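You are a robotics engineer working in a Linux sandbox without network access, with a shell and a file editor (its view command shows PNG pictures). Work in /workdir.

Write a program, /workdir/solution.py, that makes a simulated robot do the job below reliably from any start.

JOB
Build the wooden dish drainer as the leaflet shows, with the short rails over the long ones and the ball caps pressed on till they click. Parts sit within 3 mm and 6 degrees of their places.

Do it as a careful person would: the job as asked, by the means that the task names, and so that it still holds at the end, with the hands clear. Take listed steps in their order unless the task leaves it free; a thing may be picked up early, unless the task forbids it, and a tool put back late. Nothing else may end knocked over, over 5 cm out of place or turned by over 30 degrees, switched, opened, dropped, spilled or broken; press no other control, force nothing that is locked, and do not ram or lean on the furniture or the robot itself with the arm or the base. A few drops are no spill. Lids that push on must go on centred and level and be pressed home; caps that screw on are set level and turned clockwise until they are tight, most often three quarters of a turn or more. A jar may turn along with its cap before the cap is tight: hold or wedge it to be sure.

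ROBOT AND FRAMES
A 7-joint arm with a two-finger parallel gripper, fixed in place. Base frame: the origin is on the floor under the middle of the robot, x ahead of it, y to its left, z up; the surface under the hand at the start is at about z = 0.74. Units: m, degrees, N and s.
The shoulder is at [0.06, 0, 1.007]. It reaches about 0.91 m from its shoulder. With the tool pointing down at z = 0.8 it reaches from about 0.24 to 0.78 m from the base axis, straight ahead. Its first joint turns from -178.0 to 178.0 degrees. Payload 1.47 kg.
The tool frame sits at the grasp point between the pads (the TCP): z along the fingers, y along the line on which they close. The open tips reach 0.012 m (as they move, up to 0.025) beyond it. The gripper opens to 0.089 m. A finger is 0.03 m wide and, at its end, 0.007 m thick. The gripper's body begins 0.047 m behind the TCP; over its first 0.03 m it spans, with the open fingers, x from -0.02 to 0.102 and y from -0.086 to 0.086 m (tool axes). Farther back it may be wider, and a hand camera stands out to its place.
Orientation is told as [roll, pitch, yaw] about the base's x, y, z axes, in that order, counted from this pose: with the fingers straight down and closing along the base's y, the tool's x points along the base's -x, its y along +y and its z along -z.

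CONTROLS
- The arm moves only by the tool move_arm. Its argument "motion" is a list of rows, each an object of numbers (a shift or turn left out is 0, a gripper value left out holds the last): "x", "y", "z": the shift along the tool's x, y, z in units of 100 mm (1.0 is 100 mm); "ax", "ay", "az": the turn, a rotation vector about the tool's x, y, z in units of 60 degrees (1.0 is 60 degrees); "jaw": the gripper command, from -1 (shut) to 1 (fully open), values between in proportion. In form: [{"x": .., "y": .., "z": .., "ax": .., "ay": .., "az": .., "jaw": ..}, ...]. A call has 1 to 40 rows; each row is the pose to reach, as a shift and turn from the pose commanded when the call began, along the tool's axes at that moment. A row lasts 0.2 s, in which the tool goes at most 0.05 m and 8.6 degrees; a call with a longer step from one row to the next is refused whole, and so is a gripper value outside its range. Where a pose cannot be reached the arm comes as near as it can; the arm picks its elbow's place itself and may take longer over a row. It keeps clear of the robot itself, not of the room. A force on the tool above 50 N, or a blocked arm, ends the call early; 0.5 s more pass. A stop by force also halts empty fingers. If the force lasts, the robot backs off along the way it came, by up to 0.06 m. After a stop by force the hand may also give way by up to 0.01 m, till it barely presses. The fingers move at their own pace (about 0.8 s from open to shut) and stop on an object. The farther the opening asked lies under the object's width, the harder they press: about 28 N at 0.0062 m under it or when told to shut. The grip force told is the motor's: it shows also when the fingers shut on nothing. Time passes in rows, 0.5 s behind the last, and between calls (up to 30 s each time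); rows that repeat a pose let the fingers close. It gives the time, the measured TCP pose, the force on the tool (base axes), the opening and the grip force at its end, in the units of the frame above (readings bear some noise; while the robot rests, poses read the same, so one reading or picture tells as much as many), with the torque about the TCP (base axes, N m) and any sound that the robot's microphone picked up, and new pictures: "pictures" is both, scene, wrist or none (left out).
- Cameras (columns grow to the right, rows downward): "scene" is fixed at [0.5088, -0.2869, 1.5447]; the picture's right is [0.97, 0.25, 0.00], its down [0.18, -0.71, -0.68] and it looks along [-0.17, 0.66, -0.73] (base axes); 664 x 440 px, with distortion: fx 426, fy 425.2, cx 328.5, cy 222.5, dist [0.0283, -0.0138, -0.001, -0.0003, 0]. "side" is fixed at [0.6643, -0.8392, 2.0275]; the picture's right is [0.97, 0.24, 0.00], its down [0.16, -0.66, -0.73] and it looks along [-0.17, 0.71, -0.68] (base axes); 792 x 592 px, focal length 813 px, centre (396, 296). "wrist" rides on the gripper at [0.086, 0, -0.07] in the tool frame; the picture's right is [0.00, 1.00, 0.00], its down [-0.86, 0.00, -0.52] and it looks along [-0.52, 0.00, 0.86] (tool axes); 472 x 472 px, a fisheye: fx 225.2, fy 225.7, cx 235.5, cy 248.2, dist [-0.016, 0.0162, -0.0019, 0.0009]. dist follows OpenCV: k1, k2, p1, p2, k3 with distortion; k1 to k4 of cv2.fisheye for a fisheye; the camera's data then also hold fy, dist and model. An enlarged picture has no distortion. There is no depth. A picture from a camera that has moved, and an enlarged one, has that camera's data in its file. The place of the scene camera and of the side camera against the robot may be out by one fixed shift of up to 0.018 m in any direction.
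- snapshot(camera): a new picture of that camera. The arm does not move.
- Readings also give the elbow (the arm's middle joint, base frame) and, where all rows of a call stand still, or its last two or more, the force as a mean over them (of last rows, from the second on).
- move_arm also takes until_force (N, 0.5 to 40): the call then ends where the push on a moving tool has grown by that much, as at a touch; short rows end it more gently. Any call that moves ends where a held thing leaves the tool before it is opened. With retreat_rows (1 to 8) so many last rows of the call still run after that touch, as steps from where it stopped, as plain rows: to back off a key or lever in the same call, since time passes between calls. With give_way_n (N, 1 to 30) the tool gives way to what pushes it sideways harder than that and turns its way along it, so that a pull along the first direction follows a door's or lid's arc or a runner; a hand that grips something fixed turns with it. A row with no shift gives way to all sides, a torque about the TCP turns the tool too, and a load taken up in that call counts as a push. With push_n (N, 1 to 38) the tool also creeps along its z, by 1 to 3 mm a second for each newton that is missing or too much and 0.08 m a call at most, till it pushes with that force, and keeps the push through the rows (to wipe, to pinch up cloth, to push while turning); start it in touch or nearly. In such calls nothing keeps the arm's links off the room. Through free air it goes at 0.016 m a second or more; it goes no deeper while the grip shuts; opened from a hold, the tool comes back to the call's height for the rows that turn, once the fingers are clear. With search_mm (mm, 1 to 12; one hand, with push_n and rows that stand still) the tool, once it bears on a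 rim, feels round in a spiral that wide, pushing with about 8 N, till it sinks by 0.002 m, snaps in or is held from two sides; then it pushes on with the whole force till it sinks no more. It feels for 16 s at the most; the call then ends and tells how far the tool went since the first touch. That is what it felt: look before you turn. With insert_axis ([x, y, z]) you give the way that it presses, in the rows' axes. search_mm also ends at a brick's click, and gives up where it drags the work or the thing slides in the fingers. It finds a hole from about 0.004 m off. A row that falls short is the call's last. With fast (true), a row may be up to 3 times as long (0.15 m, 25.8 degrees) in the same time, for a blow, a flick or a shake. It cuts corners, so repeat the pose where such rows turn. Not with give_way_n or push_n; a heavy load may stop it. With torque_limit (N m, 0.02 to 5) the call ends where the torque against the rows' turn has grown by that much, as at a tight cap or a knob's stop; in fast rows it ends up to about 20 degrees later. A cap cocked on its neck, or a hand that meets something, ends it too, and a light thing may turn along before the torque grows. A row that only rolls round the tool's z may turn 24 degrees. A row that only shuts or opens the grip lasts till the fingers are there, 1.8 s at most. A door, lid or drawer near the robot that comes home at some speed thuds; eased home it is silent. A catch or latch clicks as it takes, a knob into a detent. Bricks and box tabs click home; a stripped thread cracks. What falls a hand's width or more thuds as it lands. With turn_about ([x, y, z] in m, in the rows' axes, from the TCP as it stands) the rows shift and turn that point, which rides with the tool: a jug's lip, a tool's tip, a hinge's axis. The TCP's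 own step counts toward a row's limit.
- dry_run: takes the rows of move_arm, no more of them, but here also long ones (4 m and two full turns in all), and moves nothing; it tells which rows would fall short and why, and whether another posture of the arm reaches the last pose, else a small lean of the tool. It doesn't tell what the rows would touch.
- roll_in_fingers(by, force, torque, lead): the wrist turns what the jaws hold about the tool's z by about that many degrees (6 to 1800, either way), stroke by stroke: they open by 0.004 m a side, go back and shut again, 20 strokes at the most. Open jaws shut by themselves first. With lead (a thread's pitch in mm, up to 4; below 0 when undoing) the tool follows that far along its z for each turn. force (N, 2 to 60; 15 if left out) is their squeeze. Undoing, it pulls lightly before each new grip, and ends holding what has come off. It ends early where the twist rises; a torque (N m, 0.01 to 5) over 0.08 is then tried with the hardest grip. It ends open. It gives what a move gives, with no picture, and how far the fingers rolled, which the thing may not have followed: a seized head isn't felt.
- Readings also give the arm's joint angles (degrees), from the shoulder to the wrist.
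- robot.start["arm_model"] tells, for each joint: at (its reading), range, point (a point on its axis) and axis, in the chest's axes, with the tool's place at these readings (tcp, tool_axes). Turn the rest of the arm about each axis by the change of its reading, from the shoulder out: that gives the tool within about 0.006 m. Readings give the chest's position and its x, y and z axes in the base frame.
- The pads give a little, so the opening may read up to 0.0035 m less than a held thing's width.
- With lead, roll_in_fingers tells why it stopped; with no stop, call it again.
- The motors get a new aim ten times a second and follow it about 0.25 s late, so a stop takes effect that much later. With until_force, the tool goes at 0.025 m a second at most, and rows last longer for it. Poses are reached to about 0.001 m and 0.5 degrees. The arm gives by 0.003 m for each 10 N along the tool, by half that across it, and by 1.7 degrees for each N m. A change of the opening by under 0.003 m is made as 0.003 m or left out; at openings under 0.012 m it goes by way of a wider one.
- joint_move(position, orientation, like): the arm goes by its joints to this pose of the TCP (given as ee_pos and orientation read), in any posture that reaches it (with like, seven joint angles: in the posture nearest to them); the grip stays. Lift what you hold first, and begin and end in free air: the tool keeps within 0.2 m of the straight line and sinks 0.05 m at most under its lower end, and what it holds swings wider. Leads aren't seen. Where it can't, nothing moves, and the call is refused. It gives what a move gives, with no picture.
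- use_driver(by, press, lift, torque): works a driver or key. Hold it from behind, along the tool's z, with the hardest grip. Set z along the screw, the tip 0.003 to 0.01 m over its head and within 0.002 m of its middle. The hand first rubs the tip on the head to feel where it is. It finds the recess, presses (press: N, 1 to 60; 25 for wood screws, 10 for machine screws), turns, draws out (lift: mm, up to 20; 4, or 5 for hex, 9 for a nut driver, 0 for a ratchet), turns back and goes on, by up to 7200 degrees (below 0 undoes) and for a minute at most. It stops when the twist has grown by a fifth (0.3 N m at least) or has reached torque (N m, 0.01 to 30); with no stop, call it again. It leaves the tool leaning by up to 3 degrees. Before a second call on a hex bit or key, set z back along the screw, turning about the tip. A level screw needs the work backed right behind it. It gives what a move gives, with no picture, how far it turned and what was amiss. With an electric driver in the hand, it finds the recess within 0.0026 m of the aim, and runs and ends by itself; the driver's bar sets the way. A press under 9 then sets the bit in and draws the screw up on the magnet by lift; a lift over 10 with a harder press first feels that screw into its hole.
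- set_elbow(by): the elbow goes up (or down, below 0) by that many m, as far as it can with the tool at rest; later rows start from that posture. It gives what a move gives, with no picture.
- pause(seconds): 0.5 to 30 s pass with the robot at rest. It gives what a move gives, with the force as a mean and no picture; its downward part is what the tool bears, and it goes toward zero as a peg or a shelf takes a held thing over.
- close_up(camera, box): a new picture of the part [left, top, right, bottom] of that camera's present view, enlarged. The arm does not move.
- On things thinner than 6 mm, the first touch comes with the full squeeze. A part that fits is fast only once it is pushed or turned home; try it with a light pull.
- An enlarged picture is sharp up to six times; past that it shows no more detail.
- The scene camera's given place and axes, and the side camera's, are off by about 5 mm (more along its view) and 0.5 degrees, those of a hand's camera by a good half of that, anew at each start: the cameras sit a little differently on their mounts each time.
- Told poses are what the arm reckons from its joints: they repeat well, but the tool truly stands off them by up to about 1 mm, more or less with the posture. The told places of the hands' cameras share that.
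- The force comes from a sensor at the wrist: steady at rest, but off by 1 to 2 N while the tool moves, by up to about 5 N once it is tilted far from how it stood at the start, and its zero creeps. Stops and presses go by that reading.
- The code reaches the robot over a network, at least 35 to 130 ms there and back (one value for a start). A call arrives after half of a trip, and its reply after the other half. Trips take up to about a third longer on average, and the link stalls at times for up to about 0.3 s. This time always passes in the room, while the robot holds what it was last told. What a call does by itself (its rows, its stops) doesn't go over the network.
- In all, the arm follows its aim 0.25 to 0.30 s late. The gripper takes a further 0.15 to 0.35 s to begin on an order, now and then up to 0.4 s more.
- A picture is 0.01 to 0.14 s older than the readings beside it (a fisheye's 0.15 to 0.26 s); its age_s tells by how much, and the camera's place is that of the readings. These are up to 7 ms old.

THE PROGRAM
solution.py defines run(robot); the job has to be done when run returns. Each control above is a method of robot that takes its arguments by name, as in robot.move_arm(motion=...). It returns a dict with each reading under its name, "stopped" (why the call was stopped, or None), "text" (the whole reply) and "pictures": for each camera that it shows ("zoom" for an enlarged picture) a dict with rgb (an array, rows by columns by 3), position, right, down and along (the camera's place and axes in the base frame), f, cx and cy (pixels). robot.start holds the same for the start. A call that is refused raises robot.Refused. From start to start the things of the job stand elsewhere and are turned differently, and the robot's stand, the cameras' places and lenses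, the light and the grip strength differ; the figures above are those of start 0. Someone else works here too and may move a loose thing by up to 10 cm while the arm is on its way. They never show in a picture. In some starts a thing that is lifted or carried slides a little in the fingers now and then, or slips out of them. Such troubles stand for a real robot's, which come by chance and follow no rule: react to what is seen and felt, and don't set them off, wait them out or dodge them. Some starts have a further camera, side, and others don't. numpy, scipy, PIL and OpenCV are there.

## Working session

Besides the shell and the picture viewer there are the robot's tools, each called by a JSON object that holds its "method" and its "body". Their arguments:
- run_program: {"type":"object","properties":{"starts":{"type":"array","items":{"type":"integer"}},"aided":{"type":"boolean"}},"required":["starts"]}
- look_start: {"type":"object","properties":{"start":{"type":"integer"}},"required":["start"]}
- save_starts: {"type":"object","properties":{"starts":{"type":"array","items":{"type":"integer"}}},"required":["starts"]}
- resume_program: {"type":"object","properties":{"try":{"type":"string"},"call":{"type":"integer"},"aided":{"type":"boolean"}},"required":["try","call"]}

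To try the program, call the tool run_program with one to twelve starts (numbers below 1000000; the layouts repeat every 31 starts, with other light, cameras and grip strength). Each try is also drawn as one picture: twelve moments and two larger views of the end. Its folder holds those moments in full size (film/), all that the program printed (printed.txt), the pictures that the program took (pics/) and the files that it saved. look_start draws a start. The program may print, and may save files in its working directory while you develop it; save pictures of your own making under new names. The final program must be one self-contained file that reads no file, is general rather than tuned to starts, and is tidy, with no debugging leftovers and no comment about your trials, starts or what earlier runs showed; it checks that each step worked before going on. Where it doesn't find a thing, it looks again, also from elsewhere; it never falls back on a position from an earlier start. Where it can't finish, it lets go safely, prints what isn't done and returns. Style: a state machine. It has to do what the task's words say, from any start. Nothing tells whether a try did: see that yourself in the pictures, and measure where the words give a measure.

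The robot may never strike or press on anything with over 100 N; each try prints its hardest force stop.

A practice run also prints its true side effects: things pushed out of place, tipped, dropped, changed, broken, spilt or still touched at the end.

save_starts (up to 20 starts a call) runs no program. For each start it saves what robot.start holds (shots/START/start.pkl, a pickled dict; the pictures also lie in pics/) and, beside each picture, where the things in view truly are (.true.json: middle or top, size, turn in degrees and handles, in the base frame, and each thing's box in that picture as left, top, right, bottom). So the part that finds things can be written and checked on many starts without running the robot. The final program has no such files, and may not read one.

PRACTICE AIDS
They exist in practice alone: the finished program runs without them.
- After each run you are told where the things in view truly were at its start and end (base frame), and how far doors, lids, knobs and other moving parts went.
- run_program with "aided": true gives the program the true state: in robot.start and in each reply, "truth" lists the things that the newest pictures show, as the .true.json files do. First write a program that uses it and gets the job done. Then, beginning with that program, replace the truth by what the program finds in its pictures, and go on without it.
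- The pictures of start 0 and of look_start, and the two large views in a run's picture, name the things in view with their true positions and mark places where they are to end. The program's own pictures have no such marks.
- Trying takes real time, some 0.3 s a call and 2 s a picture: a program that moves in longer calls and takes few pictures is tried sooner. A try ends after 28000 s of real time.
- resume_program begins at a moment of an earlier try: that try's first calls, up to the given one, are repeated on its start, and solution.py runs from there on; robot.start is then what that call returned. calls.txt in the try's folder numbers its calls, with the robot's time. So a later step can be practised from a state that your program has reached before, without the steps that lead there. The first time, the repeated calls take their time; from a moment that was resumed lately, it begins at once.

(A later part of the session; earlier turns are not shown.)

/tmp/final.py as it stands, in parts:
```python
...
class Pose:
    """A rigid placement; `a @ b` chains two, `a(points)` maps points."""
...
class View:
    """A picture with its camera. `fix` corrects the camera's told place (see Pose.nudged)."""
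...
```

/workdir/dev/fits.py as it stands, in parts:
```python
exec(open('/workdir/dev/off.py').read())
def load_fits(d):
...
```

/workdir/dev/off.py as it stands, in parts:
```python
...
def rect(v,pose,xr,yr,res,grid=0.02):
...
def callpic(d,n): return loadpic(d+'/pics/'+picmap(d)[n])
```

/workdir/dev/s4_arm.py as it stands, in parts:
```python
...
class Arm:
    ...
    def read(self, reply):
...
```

```bash
cd /workdir; ls runs/046_start30/pics | head -300 | tr '\n' ' ' | cut -c1-3000; cat dev/off.py | head -60
```

```text
000_scene.json 000_scene.png 000_side.json 000_side.png 000_wrist.json 000_wrist.png 004_wrist.json 004_wrist.png 006_wrist.json 006_wrist.png 009_wrist.json 009_wrist.png 012_wrist.json 012_wrist.png 015_wrist.json 015_wrist.png 016_zoom.json 016_zoom.png 019_wrist.json 019_wrist.png 020_zoom.json 020_zoom.png 022_wrist.json 022_wrist.png 023_zoom.json 023_zoom.png 026_wrist.json 026_wrist.png 027_zoom.json 027_zoom.png 035_wrist.json 035_wrist.png 036_zoom.json 036_zoom.png 037_zoom.json 037_zoom.png 044_wrist.json 044_wrist.png 045_zoom.json 045_zoom.png 048_wrist.json 048_wrist.png 049_zoom.json 049_zoom.png 057_wrist.json 057_wrist.png 058_zoom.json 058_zoom.png 059_zoom.json 059_zoom.png 066_wrist.json 066_wrist.png 067_zoom.json 067_zoom.png 070_wrist.json 070_wrist.png 071_zoom.json 071_zoom.png 078_wrist.json 078_wrist.png 079_zoom.json 079_zoom.png 080_zoom.json 080_zoom.png 087_wrist.json 087_wrist.png 088_zoom.json 088_zoom.png 091_wrist.json 091_wrist.png 092_zoom.json 092_zoom.png 104_wrist.json 104_wrist.png 106_wrist.json 106_wrist.png 109_wrist.json 109_wrist.png 112_wrist.json 112_wrist.png 113_zoom.json 113_zoom.png 115_wrist.json 115_wrist.png 116_zoom.json 116_zoom.png 120_wrist.json 120_wrist.png 121_zoom.json 121_zoom.png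 133_wrist.json 133_wrist.png 134_zoom.json 134_zoom.png 137_wrist.json 137_wrist.png 138_zoom.json 138_zoom.png 141_wrist.json 141_wrist.png 142_zoom.json 142_zoom.png 154_wrist.json 154_wrist.png 155_zoom.json 155_zoom.png 158_wrist.json 158_wrist.png 159_zoom.json 159_zoom.png 161_wrist.json 161_wrist.png 162_zoom.json 162_zoom.png 173_wrist.json 173_wrist.png 174_zoom.json 174_zoom.png 176_wrist.json 176_wrist.png 177_zoom.json 177_zoom.png 179_wrist.json 179_wrist.png 180_zoom.json 180_zoom.png 190_wrist.json 190_wrist.png 191_zoom.json 191_zoom.png 194_wrist.json 194_wrist.png 195_zoom.json 195_zoom.png 198_wrist.json 198_wrist.png 199_zoom.json 199_zoom.png 209_wrist.json 209_wrist.png 210_zoom.json 210_zoom.png 212_wrist.json 212_wrist.png 213_zoom.json 213_zoom.png 216_wrist.json 216_wrist.png 217_zoom.json 217_zoom.png 227_wrist.json 227_wrist.png 228_zoom.json 228_zoom.png 230_wrist.json 230_wrist.png 231_zoom.json 231_zoom.png 233_wrist.json 233_wrist.png 234_zoom.json 234_zoom.png 245_wrist.json 245_wrist.png 246_zoom.json 246_zoom.png 248_wrist.json 248_wrist.png 249_zoom.json 249_zoom.png 251_wrist.json 251_wrist.png 252_zoom.json 252_zoom.png 263_wrist.json 263_wrist.png 264_zoom.json 264_zoom.png 266_wrist.json 266_wrist.png 267_zoom.json 267_zoom.png 271_wrist.json 271_wrist.png 272_zoom.json 272_zoom.png 283_wrist.json 283_wrist.png 284_zoom.json 284_zoom.png 286_wrist.json 286_wrist.png 287_zoom.json 287_zoom.png 290_wrist.json 290_wrist.png 291_zoom.json 291_zoom.png 302_wrist.json 302_wrist.png 303_zoom.json 303_zoom.png 306_wrist.json 306_wrist.png 307_zoom.json 307_zoom.png 309_wrist.json 309_wrist.png 310_zoom.json 310_zoom.png 321_wrist.json 321_wrist.png 322_zoom.json 322_zoom.png
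import pickle,sys,glob
sys.path.insert(0,'/workdir')
from mont import mont
for f in sorted(glob.glob('/workdir/dev/s[0-9]*.py')): exec(compile(open(f).read(),f,'exec'))
dbg=lambda *a:None
dbg_fit=dbg
def rect(v,pose,xr,yr,res,grid=0.02):
    u,w=np.meshgrid(np.arange(*xr,res),np.arange(yr[1],yr[0],-res))
    im=np.nan_to_num(v.sample(pose(np.stack([u,w,0*u],-1))))[...,::-1].astype(np.uint8).copy()
    if grid:
        ov=im.copy()
        for g in np.arange(np.ceil(xr[0]/grid)*grid,xr[1],grid):
            k=int(round((g-xr[0])/res)); cv2.line(ov,(k,0),(k,9999),(255,128,0),1); cv2.putText(im,f'{g*1000:.0f}',(k,10),0,.33,(0,255,255)); cv2.putText(ov,f'{g*1000:.0f}',(k,10),0,.33,(0,255,255))
        for g in np.arange(np.ceil(yr[0]/grid)*grid,yr[1],grid):
            k=int(round((yr[1]-g)/res)); cv2.line(ov,(0,k),(9999,k),(255,128,0),1); cv2.putText(im,f'{g*1000:.0f}',(0,k),0,.33,(0,255,255)); cv2.putText(ov,f'{g*1000:.0f}',(0,k),0,.33,(0,255,255))
        im=cv2.addWeighted(im,.65,ov,.35,0)
    return im
def truth(r,name): return [t for t in r['truth'] if name in t['name']]
def draw(v,edges,pose=None,scale=2,col=(0,0,255),im=None):
    if im is None: im=cv2.resize(v.rgb[...,::-1].astype(np.uint8),None,fx=scale,fy=scale,interpolation=cv2.INTER_CUBIC)
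    P=edges[:,:3] if pose is None else pose(edges[:,:3])
    for u in (v.project(P)+.5)*scale-.5:
        if np.all(np.abs(u)<5000): cv2.circle(im,(int(u[0]*16),int(u[1]*16)),16,col,-1,cv2.LINE_AA,4)
    return im
import json
def loadpic(path):
    j=json.load(open(path+'.json')); j['rgb']=cv2.imread(path+'.png')[...,::-1]; return j
import os,functools
@functools.lru_cache(None)
def picmap(d):
    calls=[int(l.split()[0]) for l in open(d+'/calls.txt') if 'snapshot' in l or 'close_up' in l]
    files=sorted((f[:-4] for f in os.listdir(d+'/pics') if f.endswith('.png') and not f.startswith('000')),key=lambda f:int(f.split('_')[0]))
    return dict(zip(calls,files))
def callpic(d,n): return loadpic(d+'/pics/'+picmap(d)[n])
```

```bash
cd /workdir; cat > dev/t40.py <<'EOF'
exec(open('/workdir/dev/off.py').read())
d='/workdir/runs/046_start30'
ims=[]
for n in [87,91,109,127,144,160,177,193,210,227,245,263,281,297,312,334]:
    p=callpic(d,n); v=View(p,np.zeros(6))
    im=rect(v,Pose([0.45,-0.33,0.765]),(-0.15,0.15),(-0.15,0.15),0.001,grid=0)
    cv2.putText(im,str(n),(4,20),0,.7,(0,255,255),2); ims.append(im)
cv2.imwrite('/tmp/a.jpg',np.vstack([np.hstack(ims[i:i+4]) for i in range(0,16,4)]))
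EOF
python3 dev/t40.py
```

```text
(no output)
```

View /tmp/a.jpg

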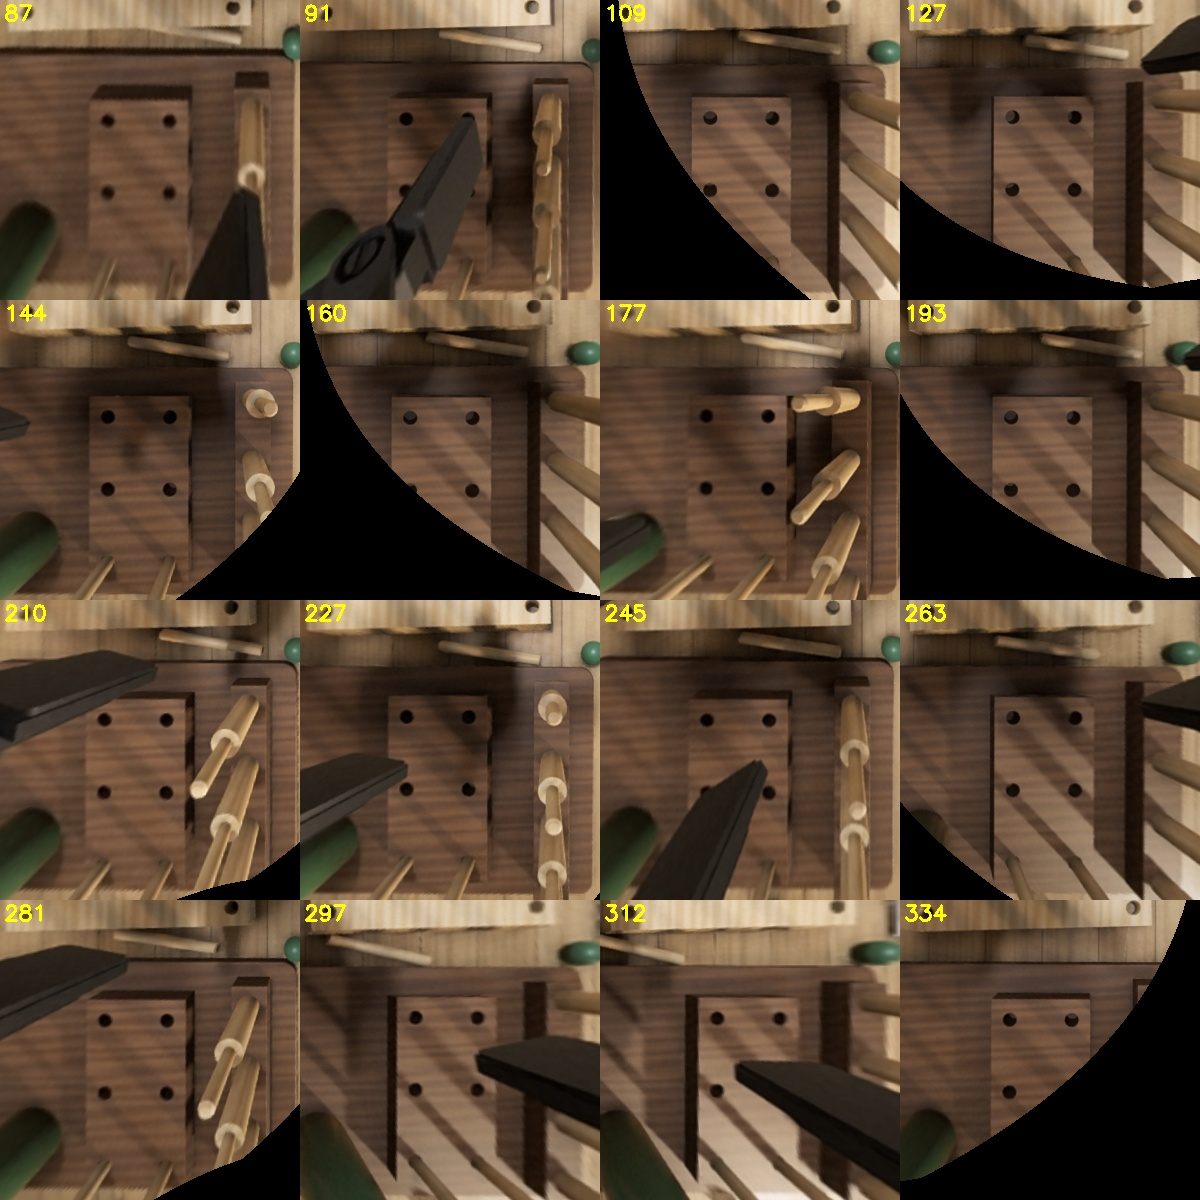

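```bash
cd /workdir
cat > dev/ends.py <<'EOF'
import sys,glob,cv2,numpy as np
ims=[]
for d in sys.argv[1:]:
    im=cv2.imread(d+'/film.png')[600:,760:1160].copy()
    f=sorted(glob.glob(d+'/film/*.png'))[-1]
    im=cv2.imread(f); im=cv2.resize(im,(600,int(600*im.shape[0]/im.shape[1])))
    im=cv2.copyMakeBorder(im,0,max(0,420-im.shape[0]),0,0,0)[:420]
    cv2.putText(im,d.split('_')[-1],(4,24),0,.8,(0,255,255),2); ims.append(im)
while len(ims)%3: ims.append(0*ims[0])
cv2.imwrite('/tmp/a.jpg',np.vstack([np.hstack(ims[i:i+3]) for i in range(0,len(ims),3)]))
EOF
python3 dev/ends.py runs/045_start2? runs/046_start2?; for d in runs/045_start2? runs/046_start*; do echo $d $(wc -l < $d/calls.txt) pauses $(grep -c pause $d/calls.txt); done
```

```text
runs/045_start21 576 pauses 0
runs/045_start22 600 pauses 1
runs/045_start23 488 pauses 0
runs/045_start24 522 pauses 0
runs/045_start25 535 pauses 1
runs/046_start26 589 pauses 2
runs/046_start27 518 pauses 0
runs/046_start28 563 pauses 4
runs/046_start29 484 pauses 0
runs/046_start30 364 pauses 2
```

View /tmp/a.jpg

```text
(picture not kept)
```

```bash
cd /workdir; cat dev/s5_things.py
```

```text
# ---------------------------------------------------------------- the kit (metres)

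TABLE = 0.74
BOARD_TOP, TRAY_TOP, LEAFLET_FOOT = TABLE + 0.024, TABLE + 0.012, TABLE + 0.0057
HOLE_DEPTH, TENON, PEG_BLOCK, POST_BLOCK = 0.018, 0.016, 0.015, 0.018
HERE = Pose()

PEG_HOLES = [(x, y) for y in (0.04, -0.04) for x in (-0.088, -0.044, 0.0)]
CORNER_HOLES = [(x, y) for y in (0.102, -0.102) for x in (-0.132, 0.132)]
RECESS, RECESS_RADIUS = (0.072, 0.0), 0.0303
TRAY_PEGS = [(x, y) for y in (-0.018, 0.042) for x in (-0.07, 0.0, 0.07)]
TRAY_POSTS = [(x, 0.122) for x in (-0.087, -0.029, 0.029, 0.087)]
TRAY_POT = (0.0, -0.1, 0.0)

BOARD_EDGES = np.vstack([rectangle_edges(0.3, 0.24, 0, BRIGHT, 0.01), arc_edges((*RECESS, 0), RECESS_RADIUS, DARK, 32)]
                        + [arc_edges((x, y, 0), 0.0072, DARK, 16) for x, y in PEG_HOLES + CORNER_HOLES])
RECESS_EDGES = arc_edges(HOLE_DEPTH * Z, RECESS_RADIUS, DARK, 96)
TRAY_EDGES = rectangle_edges(0.236, 0.324, 0, DARK, 0.01, corner=0.016)
LEAFLET_TOP = np.array([0, 0.15, 0.26])
LEAFLET_SOLID = Box(Pose(R=turn(X, 60)), (-0.213, -0.006, -0.15), (0.213, 0.303, 0.001))
LEAFLET_EDGES = np.vstack([line_edges(-0.21 * X, 0.21 * X, -Y, BRIGHT, 0.012)]
                          + [edge_rows(np.outer(np.repeat([0.1, 0.3, 0.5, 0.7], 3), LEAFLET_TOP) + 0.21 * s * X,
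                                       unit(LEAFLET_TOP), s * X, BRIGHT) for s in (1, -1)])


def round_boxes(radius, low, high):
    """Boxes that together fill an upright cylinder."""
    if radius < 0.008:
        return [Box(HERE, (-radius, -radius, low), (radius, radius, high))]
    return [Box(Pose.flat(0, 0, 0, yaw), (-radius, -0.41 * radius, low), (radius, 0.41 * radius, high))
            for yaw in (0, 45, 90, 135)]


def overshoot_marks(axis, across, half_length, radius):
    """Marks just past both ends of a long thing, where its outline must not run on."""
    return np.array([[*(end * (half_length + beyond) * axis + side * radius * across), *axis, -0.025]
                     for end in (1, -1) for side in (1, -1) for beyond in (0.011, 0.023)])


class Grasp:
    """The tool's pose in a part's frame: the point `contact` lies `depth` from the tips and `aside` along the pads."""

    def __init__(self, width, contact, lean, depth, aside=0.0, cost=0.0, cant=0.0):
        self.tool = Pose(contact, tool_axes(0, lean) @ turn(X, cant)) @ Pose((-aside, 0, depth - tip_reach(width)))
        self.width, self.cost = width, cost


class Kind:
    """What all parts of one sort share.

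    `grasps` serve to seat a part and `shifts` to set it down elsewhere; `spins` leave its shape unchanged;
    `spine` holds distances from its middle along its `axis`, and its radii there.
    The tool is canted by `rest_cant` degrees when it sets such a part down.
    """

    is_round = True
    is_green = is_reversible = False
    rest_cant = 0

    def stances(self):
        """The kinds that such a part can look like when it lies loose, the usual one first."""
        return [self]

    def usable(self, grasps):
        """Those grasps in which the part touches the fingers alone, and only where it is held."""
        body = skin(self.boxes)
        return [grasp for grasp in grasps
                if all(box.distance(grasp.tool.inverse()(body)).min() > (-0.001 if i < 4 else 0.003)
                       for i, box in enumerate(hand_boxes(grasp.width)))]

    def sag(self, axes):
        """How far each station of the spine reaches below the part's middle."""
        along, radii = self.spine
        return radii * np.sqrt(np.clip(1 - axes[..., 2:] ** 2, 0, 1)) - along * axes[..., 2:]

    def resting_height(self, relief, middles, axes):
        """The lowest that the middle can lie, for many placements."""
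        stations = middles[:, None] + self.spine[0][:, None] * axes[:, None]
        return np.max(relief.ground(stations) + self.sag(axes), 1)


class Turned(Kind):
    """A turned part; its frame is at its foot, with z along it. `sections` (radius, from z, to z) enclose it."""

    axis = Z

    def __init__(self, name, profile, sections, mark_count):
        self.name, self.edges, self.height, self.length = name, profile.edges, profile.height, profile.height
        self.width = 2 * profile.radius
        self.opening = min(self.width + 0.018, FULL_GAP)
        self.middle = self.height / 2 * Z
        self.boxes = [box for section in sections for box in round_boxes(*np.array(section) / 1000)]
        self.spins = [Pose(R=turn(Z, angle)) for angle in range(0, 360, 15)]
        stations = np.vstack([np.linspace(a, b, 2 + int(abs(b[1] - a[1]) / 0.015))[1:]
                              for a, b in zip(profile.corners, profile.corners[1:])])
        self.spine = stations[:, 1] - self.height / 2, stations[:, 0]
        sketches = [profile.edges(self.middle + 0.22 * turn(Y, angle) @ Z) for angle in range(2, 180, 4)]
        usual = np.mean([len(edges) for edges in sketches])
        self.marks = np.array([np.column_stack([edges[np.linspace(0, len(edges) - 1, mark_count).astype(int), :6],
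                                                np.full(mark_count, len(edges) / usual / mark_count)])
                               for edges in sketches])
        self.marks[..., :3] -= self.middle

    def pose_at(self, middle, axis):
        return Pose(middle, axes_along(axis)) @ Pose(-self.middle)

    def outline(self, middles, axes, eye):
        """Points, tangents and weights of the edges that show from `eye`, for many placements."""
        side = unit(np.cross(axes, eye - middles))
        frames = np.stack([np.cross(side, axes), side, axes], 1)
        marks = self.marks[np.minimum(angle_between(axes, eye - middles) // 4, 44).astype(int)]
        return middles[:, None] + marks[..., :3] @ frames, marks[..., 3:6] @ frames, marks[..., 6]


class Rod(Turned):
    """A long turned part that is held `hold` above its foot."""

    def __init__(self, name, profile, sections, hold, leans, is_reversible=False, is_green=False):
        super().__init__(name, profile, sections, 26)
        self.is_green, self.is_reversible = is_green, is_reversible
        if is_reversible:
            self.spins += [Pose(self.height * Z, turn(X, 180)) @ spin for spin in self.spins]
        beyond = overshoot_marks(Z, Y, self.height / 2, sections[0][0] / 1000)
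        self.marks = np.concatenate([self.marks, np.broadcast_to(beyond, (len(self.marks), *beyond.shape))], 1)
        self.grasps = [Grasp(self.width, hold * Z, lean, 0.014, cost=abs(lean) / 30) for lean in leans]
        _, low, high = np.array(max(sections)) / 1000
        holds = [(self.width, z, abs(hold - z) * 80) for z in hold + 0.016 * np.arange(-5, 2)
                 if low - 0.002 < z < high + 0.002]
        if len(sections) > 1:
            holds += [(sections[-1][0] / 500, self.height - inset, 30) for inset in (0.004, 0.01)]
        self.shifts = self.usable(Grasp(width, z * Z, lean, depth, aside, cost + abs(aside) * 200)
                                  for width, z, cost in holds for lean, depth, aside in self.slants(profile.radius))

    @staticmethod
    def slants(radius):
        """(lean, depth, aside) that keep the fingers' corners off the ground when the rod lies flat."""
        found = [(lean, 0.012, 0.0) for lean in (0, 20, 40, -20)]
        for lean in (-90, -75, -55, -45, -35, -30, 55, 65, 70, 75, 80, 90):
            tip = np.radians(90 - abs(lean))
            for room in (min(radius - 0.0017, 0.02), 0.004):
                depth = min(0.014, max(0.003, room / 2), room) if tip else min(room, 0.014)
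                overhang = np.clip((room - depth * np.cos(tip)) / (np.sin(tip) + 1e-9), 0, 0.016) if tip else 0.016
                found.append((lean, depth, np.sign(lean) * (0.016 - overhang)))
        return found

    @staticmethod
    def likely_axes(rng, count):
        """Directions in which a dropped rod tends to lie."""
        draw = rng.random(count)
        rise = np.select([draw < 0.1, draw < 0.55, draw < 0.85], [89.9, 0, rng.normal(0, 12, count)],
                         rng.uniform(-80, 80, count))
        return unit(level(rng.uniform(0, 360, count)) + np.tan(np.radians(rise))[:, None] * Z)

    @staticmethod
    def unrest(tilt):
        """The cost of setting a rod down at a tilt, for the sake of what remains to do."""
        return 0.0 if tilt < 1 else 70.0 if abs(tilt - 90) < 1 else np.inf


class Cap(Turned):
    """A ball with a flat and a hole. Its `scoops` take it from above in a tight place, however it is turned."""

    is_green = True

    def __init__(self):
        dome = [(13 * np.cos(a), 12.3 + 13 * np.sin(a)) for a in np.radians(range(0, 91, 15))]
        profile = Profile([(0, 12), (4.7, 12), (4.7, 0), (9, 0), (12.2, 5)] + dome, (2, 3, 5))
        super().__init__("ball cap", profile, [(13, 0, 25.3)], 64)
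        self.grasps = [Grasp(self.width, self.middle, lean, depth, aside - lean * 0.00012,
                             abs(lean) / 25 + abs(aside) * 200 + (0.008 - depth) * 500)
                       for lean in (0, 10, 20, 30, 40, -10) for depth in (0.008, 0.005) for aside in (0, 0.007, -0.007)]
        self.shifts = [Grasp(self.width, self.middle, lean, 0.005, aside, (aside * 200 + 0.4) ** 2)
                       for lean in range(-180, 180, 5) for aside in (-0.011, -0.007, -0.003, 0.002, 0.007, 0.011)]
        self.scoops = [Grasp(self.width, self.middle, lean, 0.003, aside, 20 + abs(aside) * 400, cant)
                       for lean in range(-30, 41, 10) for aside in np.linspace(-0.012, 0.012, 7)
                       for cant in (0, 12, -12, 24, -24)]
        self.presses = [Grasp(self.width, self.middle, lean, -self.width / 2) for lean in (0, 10, 20, 30)]

    @staticmethod
    def likely_axes(rng, count):
        return unit(np.where(rng.random((count, 1)) < 0.05, Z + 0.001 * X, rng.normal(size=(count, 3))))

    @staticmethod
    def unrest(tilt):
        """Up to a small tilt a cap drops onto its flat; above that it has to be turned again."""
        return tilt / 4 if tilt < 16 else 20 + tilt / 2


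class Bar(Kind):
    """A bar with a hole near each end; its frame is under its middle, with x along it."""

    axis = X
    spins = [HERE, Pose(R=turn(Z, 180))]
    is_round, is_reversible = False, True
    opening = 0.042

    def __init__(self, name, length, width, height):
        self.name, self.length, self.width, self.height = name, length, width, height
        self.middle = height / 2 * Z
        self.boxes = [Box(HERE, (-length / 2, -width / 2, 0), (length / 2, width / 2, height))]
        self.spine = np.linspace(-0.5, 0.5, 31) * length, height / 2
        self.holes = [s * (length / 2 - 0.014) for s in (1, -1)]
        sketch = place_edges(self.sketch(0.03, 4), Pose(-self.middle))[:, :6]
        self.marks = np.vstack([np.column_stack([sketch, np.full(len(sketch), 1 / len(sketch))]),
                                overshoot_marks(X, Y, length / 2, width / 2)])
        self.fine_edges = self.sketch(0.005, 24)

    def sketch(self, spacing, count):
        """The edges that show from above and from the side of its y, with `count` samples round each hole."""
        raise NotImplementedError

    def edges(self, eye):
        return self.fine_edges if eye[1] > 0 else place_edges(self.fine_edges, self.spins[1])

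    def pose_at(self, middle, axis):
        return Pose(middle, axes_along(axis) @ turn(Y, -90)) @ Pose(-self.middle)

    def outline(self, middles, axes, eye):
        side = unit(np.cross(Z, axes))
        facing = np.sign(np.sum(side * (eye - middles), 1, keepdims=True))
        frames = np.stack([axes, facing * side, np.cross(axes, side)], 1)
        return middles[:, None] + self.marks[:, :3] @ frames, self.marks[:, 3:6] @ frames, self.marks[:, 6]

    @staticmethod
    def likely_axes(rng, count):
        slope = rng.normal(0, 0.2, (count, 1)) * (rng.random((count, 1)) < 0.6)
        return unit(level(rng.uniform(0, 360, count)) + slope * Z)

    @staticmethod
    def unrest(tilt):
        return 0.0 if tilt < 1 else np.inf


class Rail(Bar):
    """A rail that lies flat."""

    def __init__(self, name, length):
        super().__init__(name, length, 0.024, 0.010)
        self.grasps = [Grasp(self.width, (x, 0, 0.005), lean, depth, -0.0002 * lean,
                             abs(x - 0.03) * 20 + abs(lean) / 30 + (0.008 - depth) * 600)
                       for x in (-0.04, 0.0, 0.03, 0.045) for lean in (0, 10, 20, 30, -10) for depth in (0.008, 0.003)]
        self.shifts = [Grasp(self.width, (x, 0, 0.005), lean, 0.003, -0.0003 * lean, abs(x) * 40 + abs(lean) / 30)
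                       for x in np.linspace(-0.4, 0.4, 9) * length for lean in (0, 15, 30, -15)]
        self.on_edge = RailOnEdge(self)

    def stances(self):
        return [self, self.on_edge]

    def sketch(self, spacing, count):
        return np.vstack([rectangle_edges(self.length, self.width, self.height, BRIGHT, spacing)]
                         + [arc_edges((x, 0, self.height), 0.005, DARK, count) for x in self.holes])


class RailOnEdge(Bar):
    """A rail that has landed on its narrow side. It is set down elsewhere, canted so far that it falls flat."""

    grasps, rest_cant = (), 26

    def __init__(self, flat):
        super().__init__(flat.name, flat.length, flat.height, flat.width)
        self.shifts = [Grasp(self.width, (x, 0, self.height), lean, 0.007, 0.0, abs(x) * 40 + abs(lean) / 30)
                       for x in np.linspace(-0.3, 0.3, 7) * self.length for lean in (0, 15, 30, -15)]
        self.stances = flat.stances

    def sketch(self, spacing, count):
        face = Pose((0, self.width / 2, self.height / 2), turn(X, -90))
        return np.vstack([rectangle_edges(self.length, self.width, self.height, BRIGHT, spacing),
                          line_edges(*face([(s * self.length / 2, self.height / 2, 0) for s in (1, -1)]),
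                                     -Z, EITHER, spacing)]
                         + [place_edges(arc_edges(x * X, 0.005, DARK, count // 2), face) for x in self.holes])


PEG = Rod("peg", Profile([(0, 0), (4.5, 0), (6, 1.5), (6, 108.5), (4.5, 110), (0, 110)], (4,)),
          [(6, 0, 110)], 0.094, (0, 10, 20, 30, -10), is_reversible=True)
POST = Rod("post", Profile([(0, 0), (4.5, 0), (6, 1.5), (6, 16), (10, 16), (10, 62), (4.5, 62), (4.5, 91.5), (3, 93),
                            (0, 93)], (5, 8)),
           [(6, 0, 16), (10, 16, 62), (4.5, 62, 93)], 0.047, (0, 10, 20, 30, 40, -10))
POT = Rod("cutlery pot", Profile([(0, 0), (29.5, 0), (29.5, 110), (27, 110), (27, 3), (0, 3)], (2, 3)),
          [(29.5, 0, 110)], 0.096, (0, 10, -10), is_green=True)
CAP = Cap()
LONG_RAIL, SHORT_RAIL = Rail("long rail", 0.292), Rail("short rail", 0.232)

TRAY_RODS = [(PEG, Pose((x, y, 0))) for x, y in TRAY_PEGS] + [(POST, Pose((x, y, 0.002))) for x, y in TRAY_POSTS]
TRAY_RAILS = [(kind, Pose.flat(x, 0, 0.01, 90))
              for kind, x in zip((LONG_RAIL, SHORT_RAIL) * 2, (-0.084, -0.028, 0.028, 0.084))]


class Seat:
    """A part's place in the board's frame.

    The part first meets its hole or pin `entry` above that place, and may catch on an edge for `lead_in` from there.
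    """

    def __init__(self, kind, pose, entry, lead_in=0.006):
        self.kind, self.pose, self.entry, self.lead_in = kind, pose, entry, lead_in


SEATS = ([Seat(PEG, Pose((x, y, -HOLE_DEPTH)), HOLE_DEPTH) for x, y in PEG_HOLES]
         + [Seat(POST, Pose((x, y, -TENON)), TENON) for x, y in CORNER_HOLES]
         + [Seat(LONG_RAIL, Pose((0, y, 0.046)), 0.031) for y in (0.102, -0.102)]
         + [Seat(SHORT_RAIL, Pose.flat(x, 0, 0.056, 90), 0.021) for x in (-0.132, 0.132)]
         + [Seat(CAP, Pose((x, y, 0.066)), 0.011) for x, y in CORNER_HOLES]
         + [Seat(POT, Pose((*RECESS, -HOLE_DEPTH)), HOLE_DEPTH, 0.01)])


class Base:
    """The board or a tray. Its frame is on its top face; `spots` are places on it where a part can be set down."""

    def __init__(self, name, top, extents, spots):
        self.name, self.top, self.spots = name, top, np.array(spots)
        self.shape = [Box(HERE, low, high) for low, high in extents]
        self.pose = None

    def boxes(self):
        return [box.moved(self.pose) for box in self.shape] if self.pose else []


KNOWN, ROUGH, LOST = "known", "roughly known", "lost"


class Part:
    """One piece of the kit: where it is believed to be, how well that is known, and its seat once it is in."""

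    def __init__(self, kind, pose, base=None, status=KNOWN):
        self.kind, self.pose, self.base, self.status = kind, pose, base, status
        self.seat = None
        self.is_pressed = False

    @property
    def middle(self):
        return self.pose(self.kind.middle)

    @property
    def tilt(self):
        return angle_between(self.pose.R[:, 2], Z)

    def ends(self):
        """Groups of points on it that are worth a close view."""
        if self.kind.is_round:
            return [self.pose([(0, 0, 0), self.kind.height * Z])]
        return [self.pose([(x, 0, 0), (0.7 * x, 0, 0)]) for x in self.kind.holes]

    def boxes(self):
        if self.status == LOST:
            return [Box(Pose(at_height(self.middle, TABLE)), (-0.1, -0.1, 0), (0.1, 0.1, 0.03 + self.kind.height))]
        return [box.moved(self.pose) for box in self.kind.boxes]


class World:
    """What is known about the things on the table."""

    def __init__(self):
        plate = ((-0.118, -0.162, -0.012), (0.118, 0.162, 0))
        self.board = Base("board", BOARD_TOP, [((-0.15, -0.12, -0.024), (0.15, 0.12, 0))],
                          [(x, y, 0) for x in (-0.066, 0.03, 0.085) for y in (-0.07, 0.07)])
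        self.peg_tray = Base("peg tray", TRAY_TOP, [plate, ((-0.088, -0.036, 0), (0.088, 0.060, PEG_BLOCK)),
                                                    ((-0.105, 0.105, 0), (0.105, 0.139, POST_BLOCK))],
                             [(x, -0.085, 0) for x in (-0.07, 0, 0.07)]
                             + [(x, 0.012, PEG_BLOCK) for x in (-0.035, 0.035)])
        self.rail_tray = Base("rail tray", TRAY_TOP,
                              [plate] + [((-0.107, y - 0.005, 0), (0.107, y + 0.005, 0.01)) for y in (0.07, -0.07)],
                              [(x, y, 0) for x in (-0.07, 0, 0.07) for y in (-0.115, 0, 0.115)])
        self.bases = [self.board, self.peg_tray, self.rail_tray]
        self.leaflet = None
        self.parts = []

    def stock(self):
        """Lists the parts that come on the trays."""
        for base, kit in ((self.peg_tray, TRAY_RODS), (self.rail_tray, TRAY_RAILS)):
            self.parts += [Part(kind, base.pose @ pose, base) for kind, pose in kit]

    def empty_seats(self):
        return [seat for seat in SEATS if all(part.seat is not seat for part in self.parts)]

    def fitted_rails(self):
        return [part for part in self.parts if part.seat and not part.kind.is_round]

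    def seat_under(self, part):
        """The empty seat in which a part is found to sit, or None."""
        kind = part.kind
        for seat in self.empty_seats():
            pose = self.board.pose @ seat.pose
            swing = angle_between(pose.R @ kind.axis, part.pose.R @ kind.axis)
            if (seat.kind is kind and np.linalg.norm(pose(kind.middle) - part.middle) < 0.0025
                    and min(swing, 180 - swing if kind.is_reversible else swing) < 5):
                return seat
        return None

    def edges(self, base):
        """The level edges by which a base, with what it still carries, is recognised."""
        if base is self.board:
            rails = [place_edges(rail.kind.fine_edges, rail.seat.pose) for rail in self.fitted_rails()]
            return np.vstack([BOARD_EDGES] + rails)
        kit = TRAY_RODS if base is self.peg_tray else TRAY_RAILS
        rows = [TRAY_EDGES]
        for kind, pose in kit:
            there = not self.parts or any(part.base is base and part.pose.gap_to(base.pose @ pose)[0] < 0.01
                                          for part in self.parts)
            if there and kind.is_round:
                radius, z = (0.006, 0.110) if kind is PEG else (0.010, 0.062)
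                rows.append(arc_edges(pose(z * Z), radius, BRIGHT, 10))
            elif there:
                rows.append(place_edges(kind.fine_edges[::2], pose))
            elif kind.is_round:
                rows.append(arc_edges(at_height(pose.p, PEG_BLOCK if kind is PEG else POST_BLOCK), 0.0072, DARK, 10))
        return np.vstack(rows)

    def low_solids(self):
        return [box for base in self.bases for box in base.boxes()]

    def leaflet_solids(self):
        return [LEAFLET_SOLID.moved(self.leaflet)] if self.leaflet else []

    def solids(self, *left_out):
        parts = [box for part in self.parts if part not in left_out for box in part.boxes()]
        return self.low_solids() + self.leaflet_solids() + parts

    def decoys(self, *left_out):
        """The known things that show green."""
        parts = [part for part in self.parts if part.kind.is_green and part not in left_out]
        return self.leaflet_solids() + [box for part in parts for box in part.boxes()]

    def recess(self):
        """The middle of the floor of the pot's recess."""
        return self.board.pose((*RECESS, -HOLE_DEPTH)) if self.board.pose else None

    def floor(self):
        """The relief of the bare table, board and trays."""
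        return Relief(self.low_solids(), self.recess())

    def relief(self, *left_out):
        return Relief(self.solids(*left_out), self.recess())

    def clearance(self, points, *left_out):
        """How far points are from the table and the things on it, also under overhangs."""
        board, *others = self.solids(*left_out)
        local = points - self.recess()
        hollow = np.minimum(RECESS_RADIUS - np.linalg.norm(local[..., :2], axis=-1), local[..., 2])
        centre = points.reshape(-1, 3).mean(0)
        near = np.linalg.norm(points - centre, axis=-1).max() + 0.03
        return np.min([points[..., 2] - TABLE, np.maximum(board.distance(points), hollow)]
                      + [box.distance(points) for box in others if box.distance(centre) < near], 0)

    def outlying(self, point):
        """How far a point is from the board and the trays, where the table is sure to be."""
        return min(box.distance(point) for box in self.low_solids())

    def sockets(self, kind, centre, radius):
        """The poses, within `radius` of `centre`, in which a part would sit in a hole or on pins."""
        poses = [self.board.pose @ seat.pose for seat in self.empty_seats() if seat.kind is kind]
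        if kind in (PEG, POST):
            depth = HOLE_DEPTH if kind is PEG else TENON
            poses = ([Pose(at_height(cup, max(cup[2] - depth, TRAY_TOP))) for cup in self.cups()]
                     + [Pose(self.board.pose((x, y, -depth))) for x, y in PEG_HOLES + CORNER_HOLES])
            poses = [pose for pose in poses if all(np.linalg.norm(part.pose.p - pose.p) > 0.005 or part.status != KNOWN
                                                   for part in self.parts)]
        return [pose for pose in poses if np.linalg.norm((pose(kind.middle) - centre)[:2]) < radius]

    def cups(self):
        """The mouths of the holes in the peg tray's blocks; they cradle a ball."""
        return self.peg_tray.pose([(*xy, PEG_BLOCK) for xy in TRAY_PEGS] + [(*xy, POST_BLOCK) for xy in TRAY_POSTS])

    def move(self, base, pose):
        """Takes a new pose for a base; what it carries goes along."""
        for part in self.parts:
            if part.base is base:
                part.pose = pose @ base.pose.inverse() @ part.pose
        base.pose = pose


class Relief:
    """A height map of the obstacles, widened by several margins. All approaches are from straight above."""

    CELL, CELLS = 0.002, 1100
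    MARGINS = (0.0, 0.002, 0.006, 0.012, 0.024)

    def __init__(self, boxes, recess):
        top = np.full((self.CELLS, self.CELLS), TABLE, np.float32)
        for corners in sorted((piece.wires(2) for box in boxes for piece in self._pieces(box)),
                              key=lambda corners: corners[:, 2].max()):
            cv2.fillConvexPoly(top, cv2.convexHull(self.cells(corners)), float(corners[:, 2].max()))
        if recess is not None:
            ticks = (np.arange(self.CELLS) - self.CELLS / 2) * self.CELL
            inside = np.hypot(ticks - recess[0], ticks[:, None] - recess[1]) < RECESS_RADIUS + 0.001
            top[inside & (top < BOARD_TOP + 0.001)] = recess[2]
        sizes = [2 * round(margin / self.CELL) + 1 for margin in self.MARGINS]
        self.maps = [cv2.dilate(top, cv2.getStructuringElement(cv2.MORPH_ELLIPSE, (n, n))) for n in sizes]

    @staticmethod
    def _pieces(box):
        """A sloping box cut into short lengths, so that its low end does not count as high."""
        spans = 2 * box.half * np.minimum(np.abs(box.pose.R[2]), np.hypot(*box.pose.R[:2]))
        sloping, count = np.eye(3)[np.argmax(spans)], int(spans.max() / 0.003) + 1
        half = box.half * (1 - sloping + sloping / count)
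        return [Box(box.pose @ Pose((2 * k + 1 - count) * half * sloping), -half, half) for k in range(count)]

    def cells(self, points):
        return np.clip(np.round(points[..., :2] / self.CELL + self.CELLS / 2), 0, self.CELLS - 1).astype(np.int32)

    def ground(self, points, grade=0):
        cells = self.cells(points)
        return self.maps[grade][cells[..., 1], cells[..., 0]]

    def headroom(self, points, grade=-1):
        return np.min(points[:, 2] - self.ground(points, grade))

    def grade(self, points):
        """How many of the margins the points keep."""
        return sum(self.headroom(points, grade) > 0.0008 for grade in range(len(self.MARGINS)))
```

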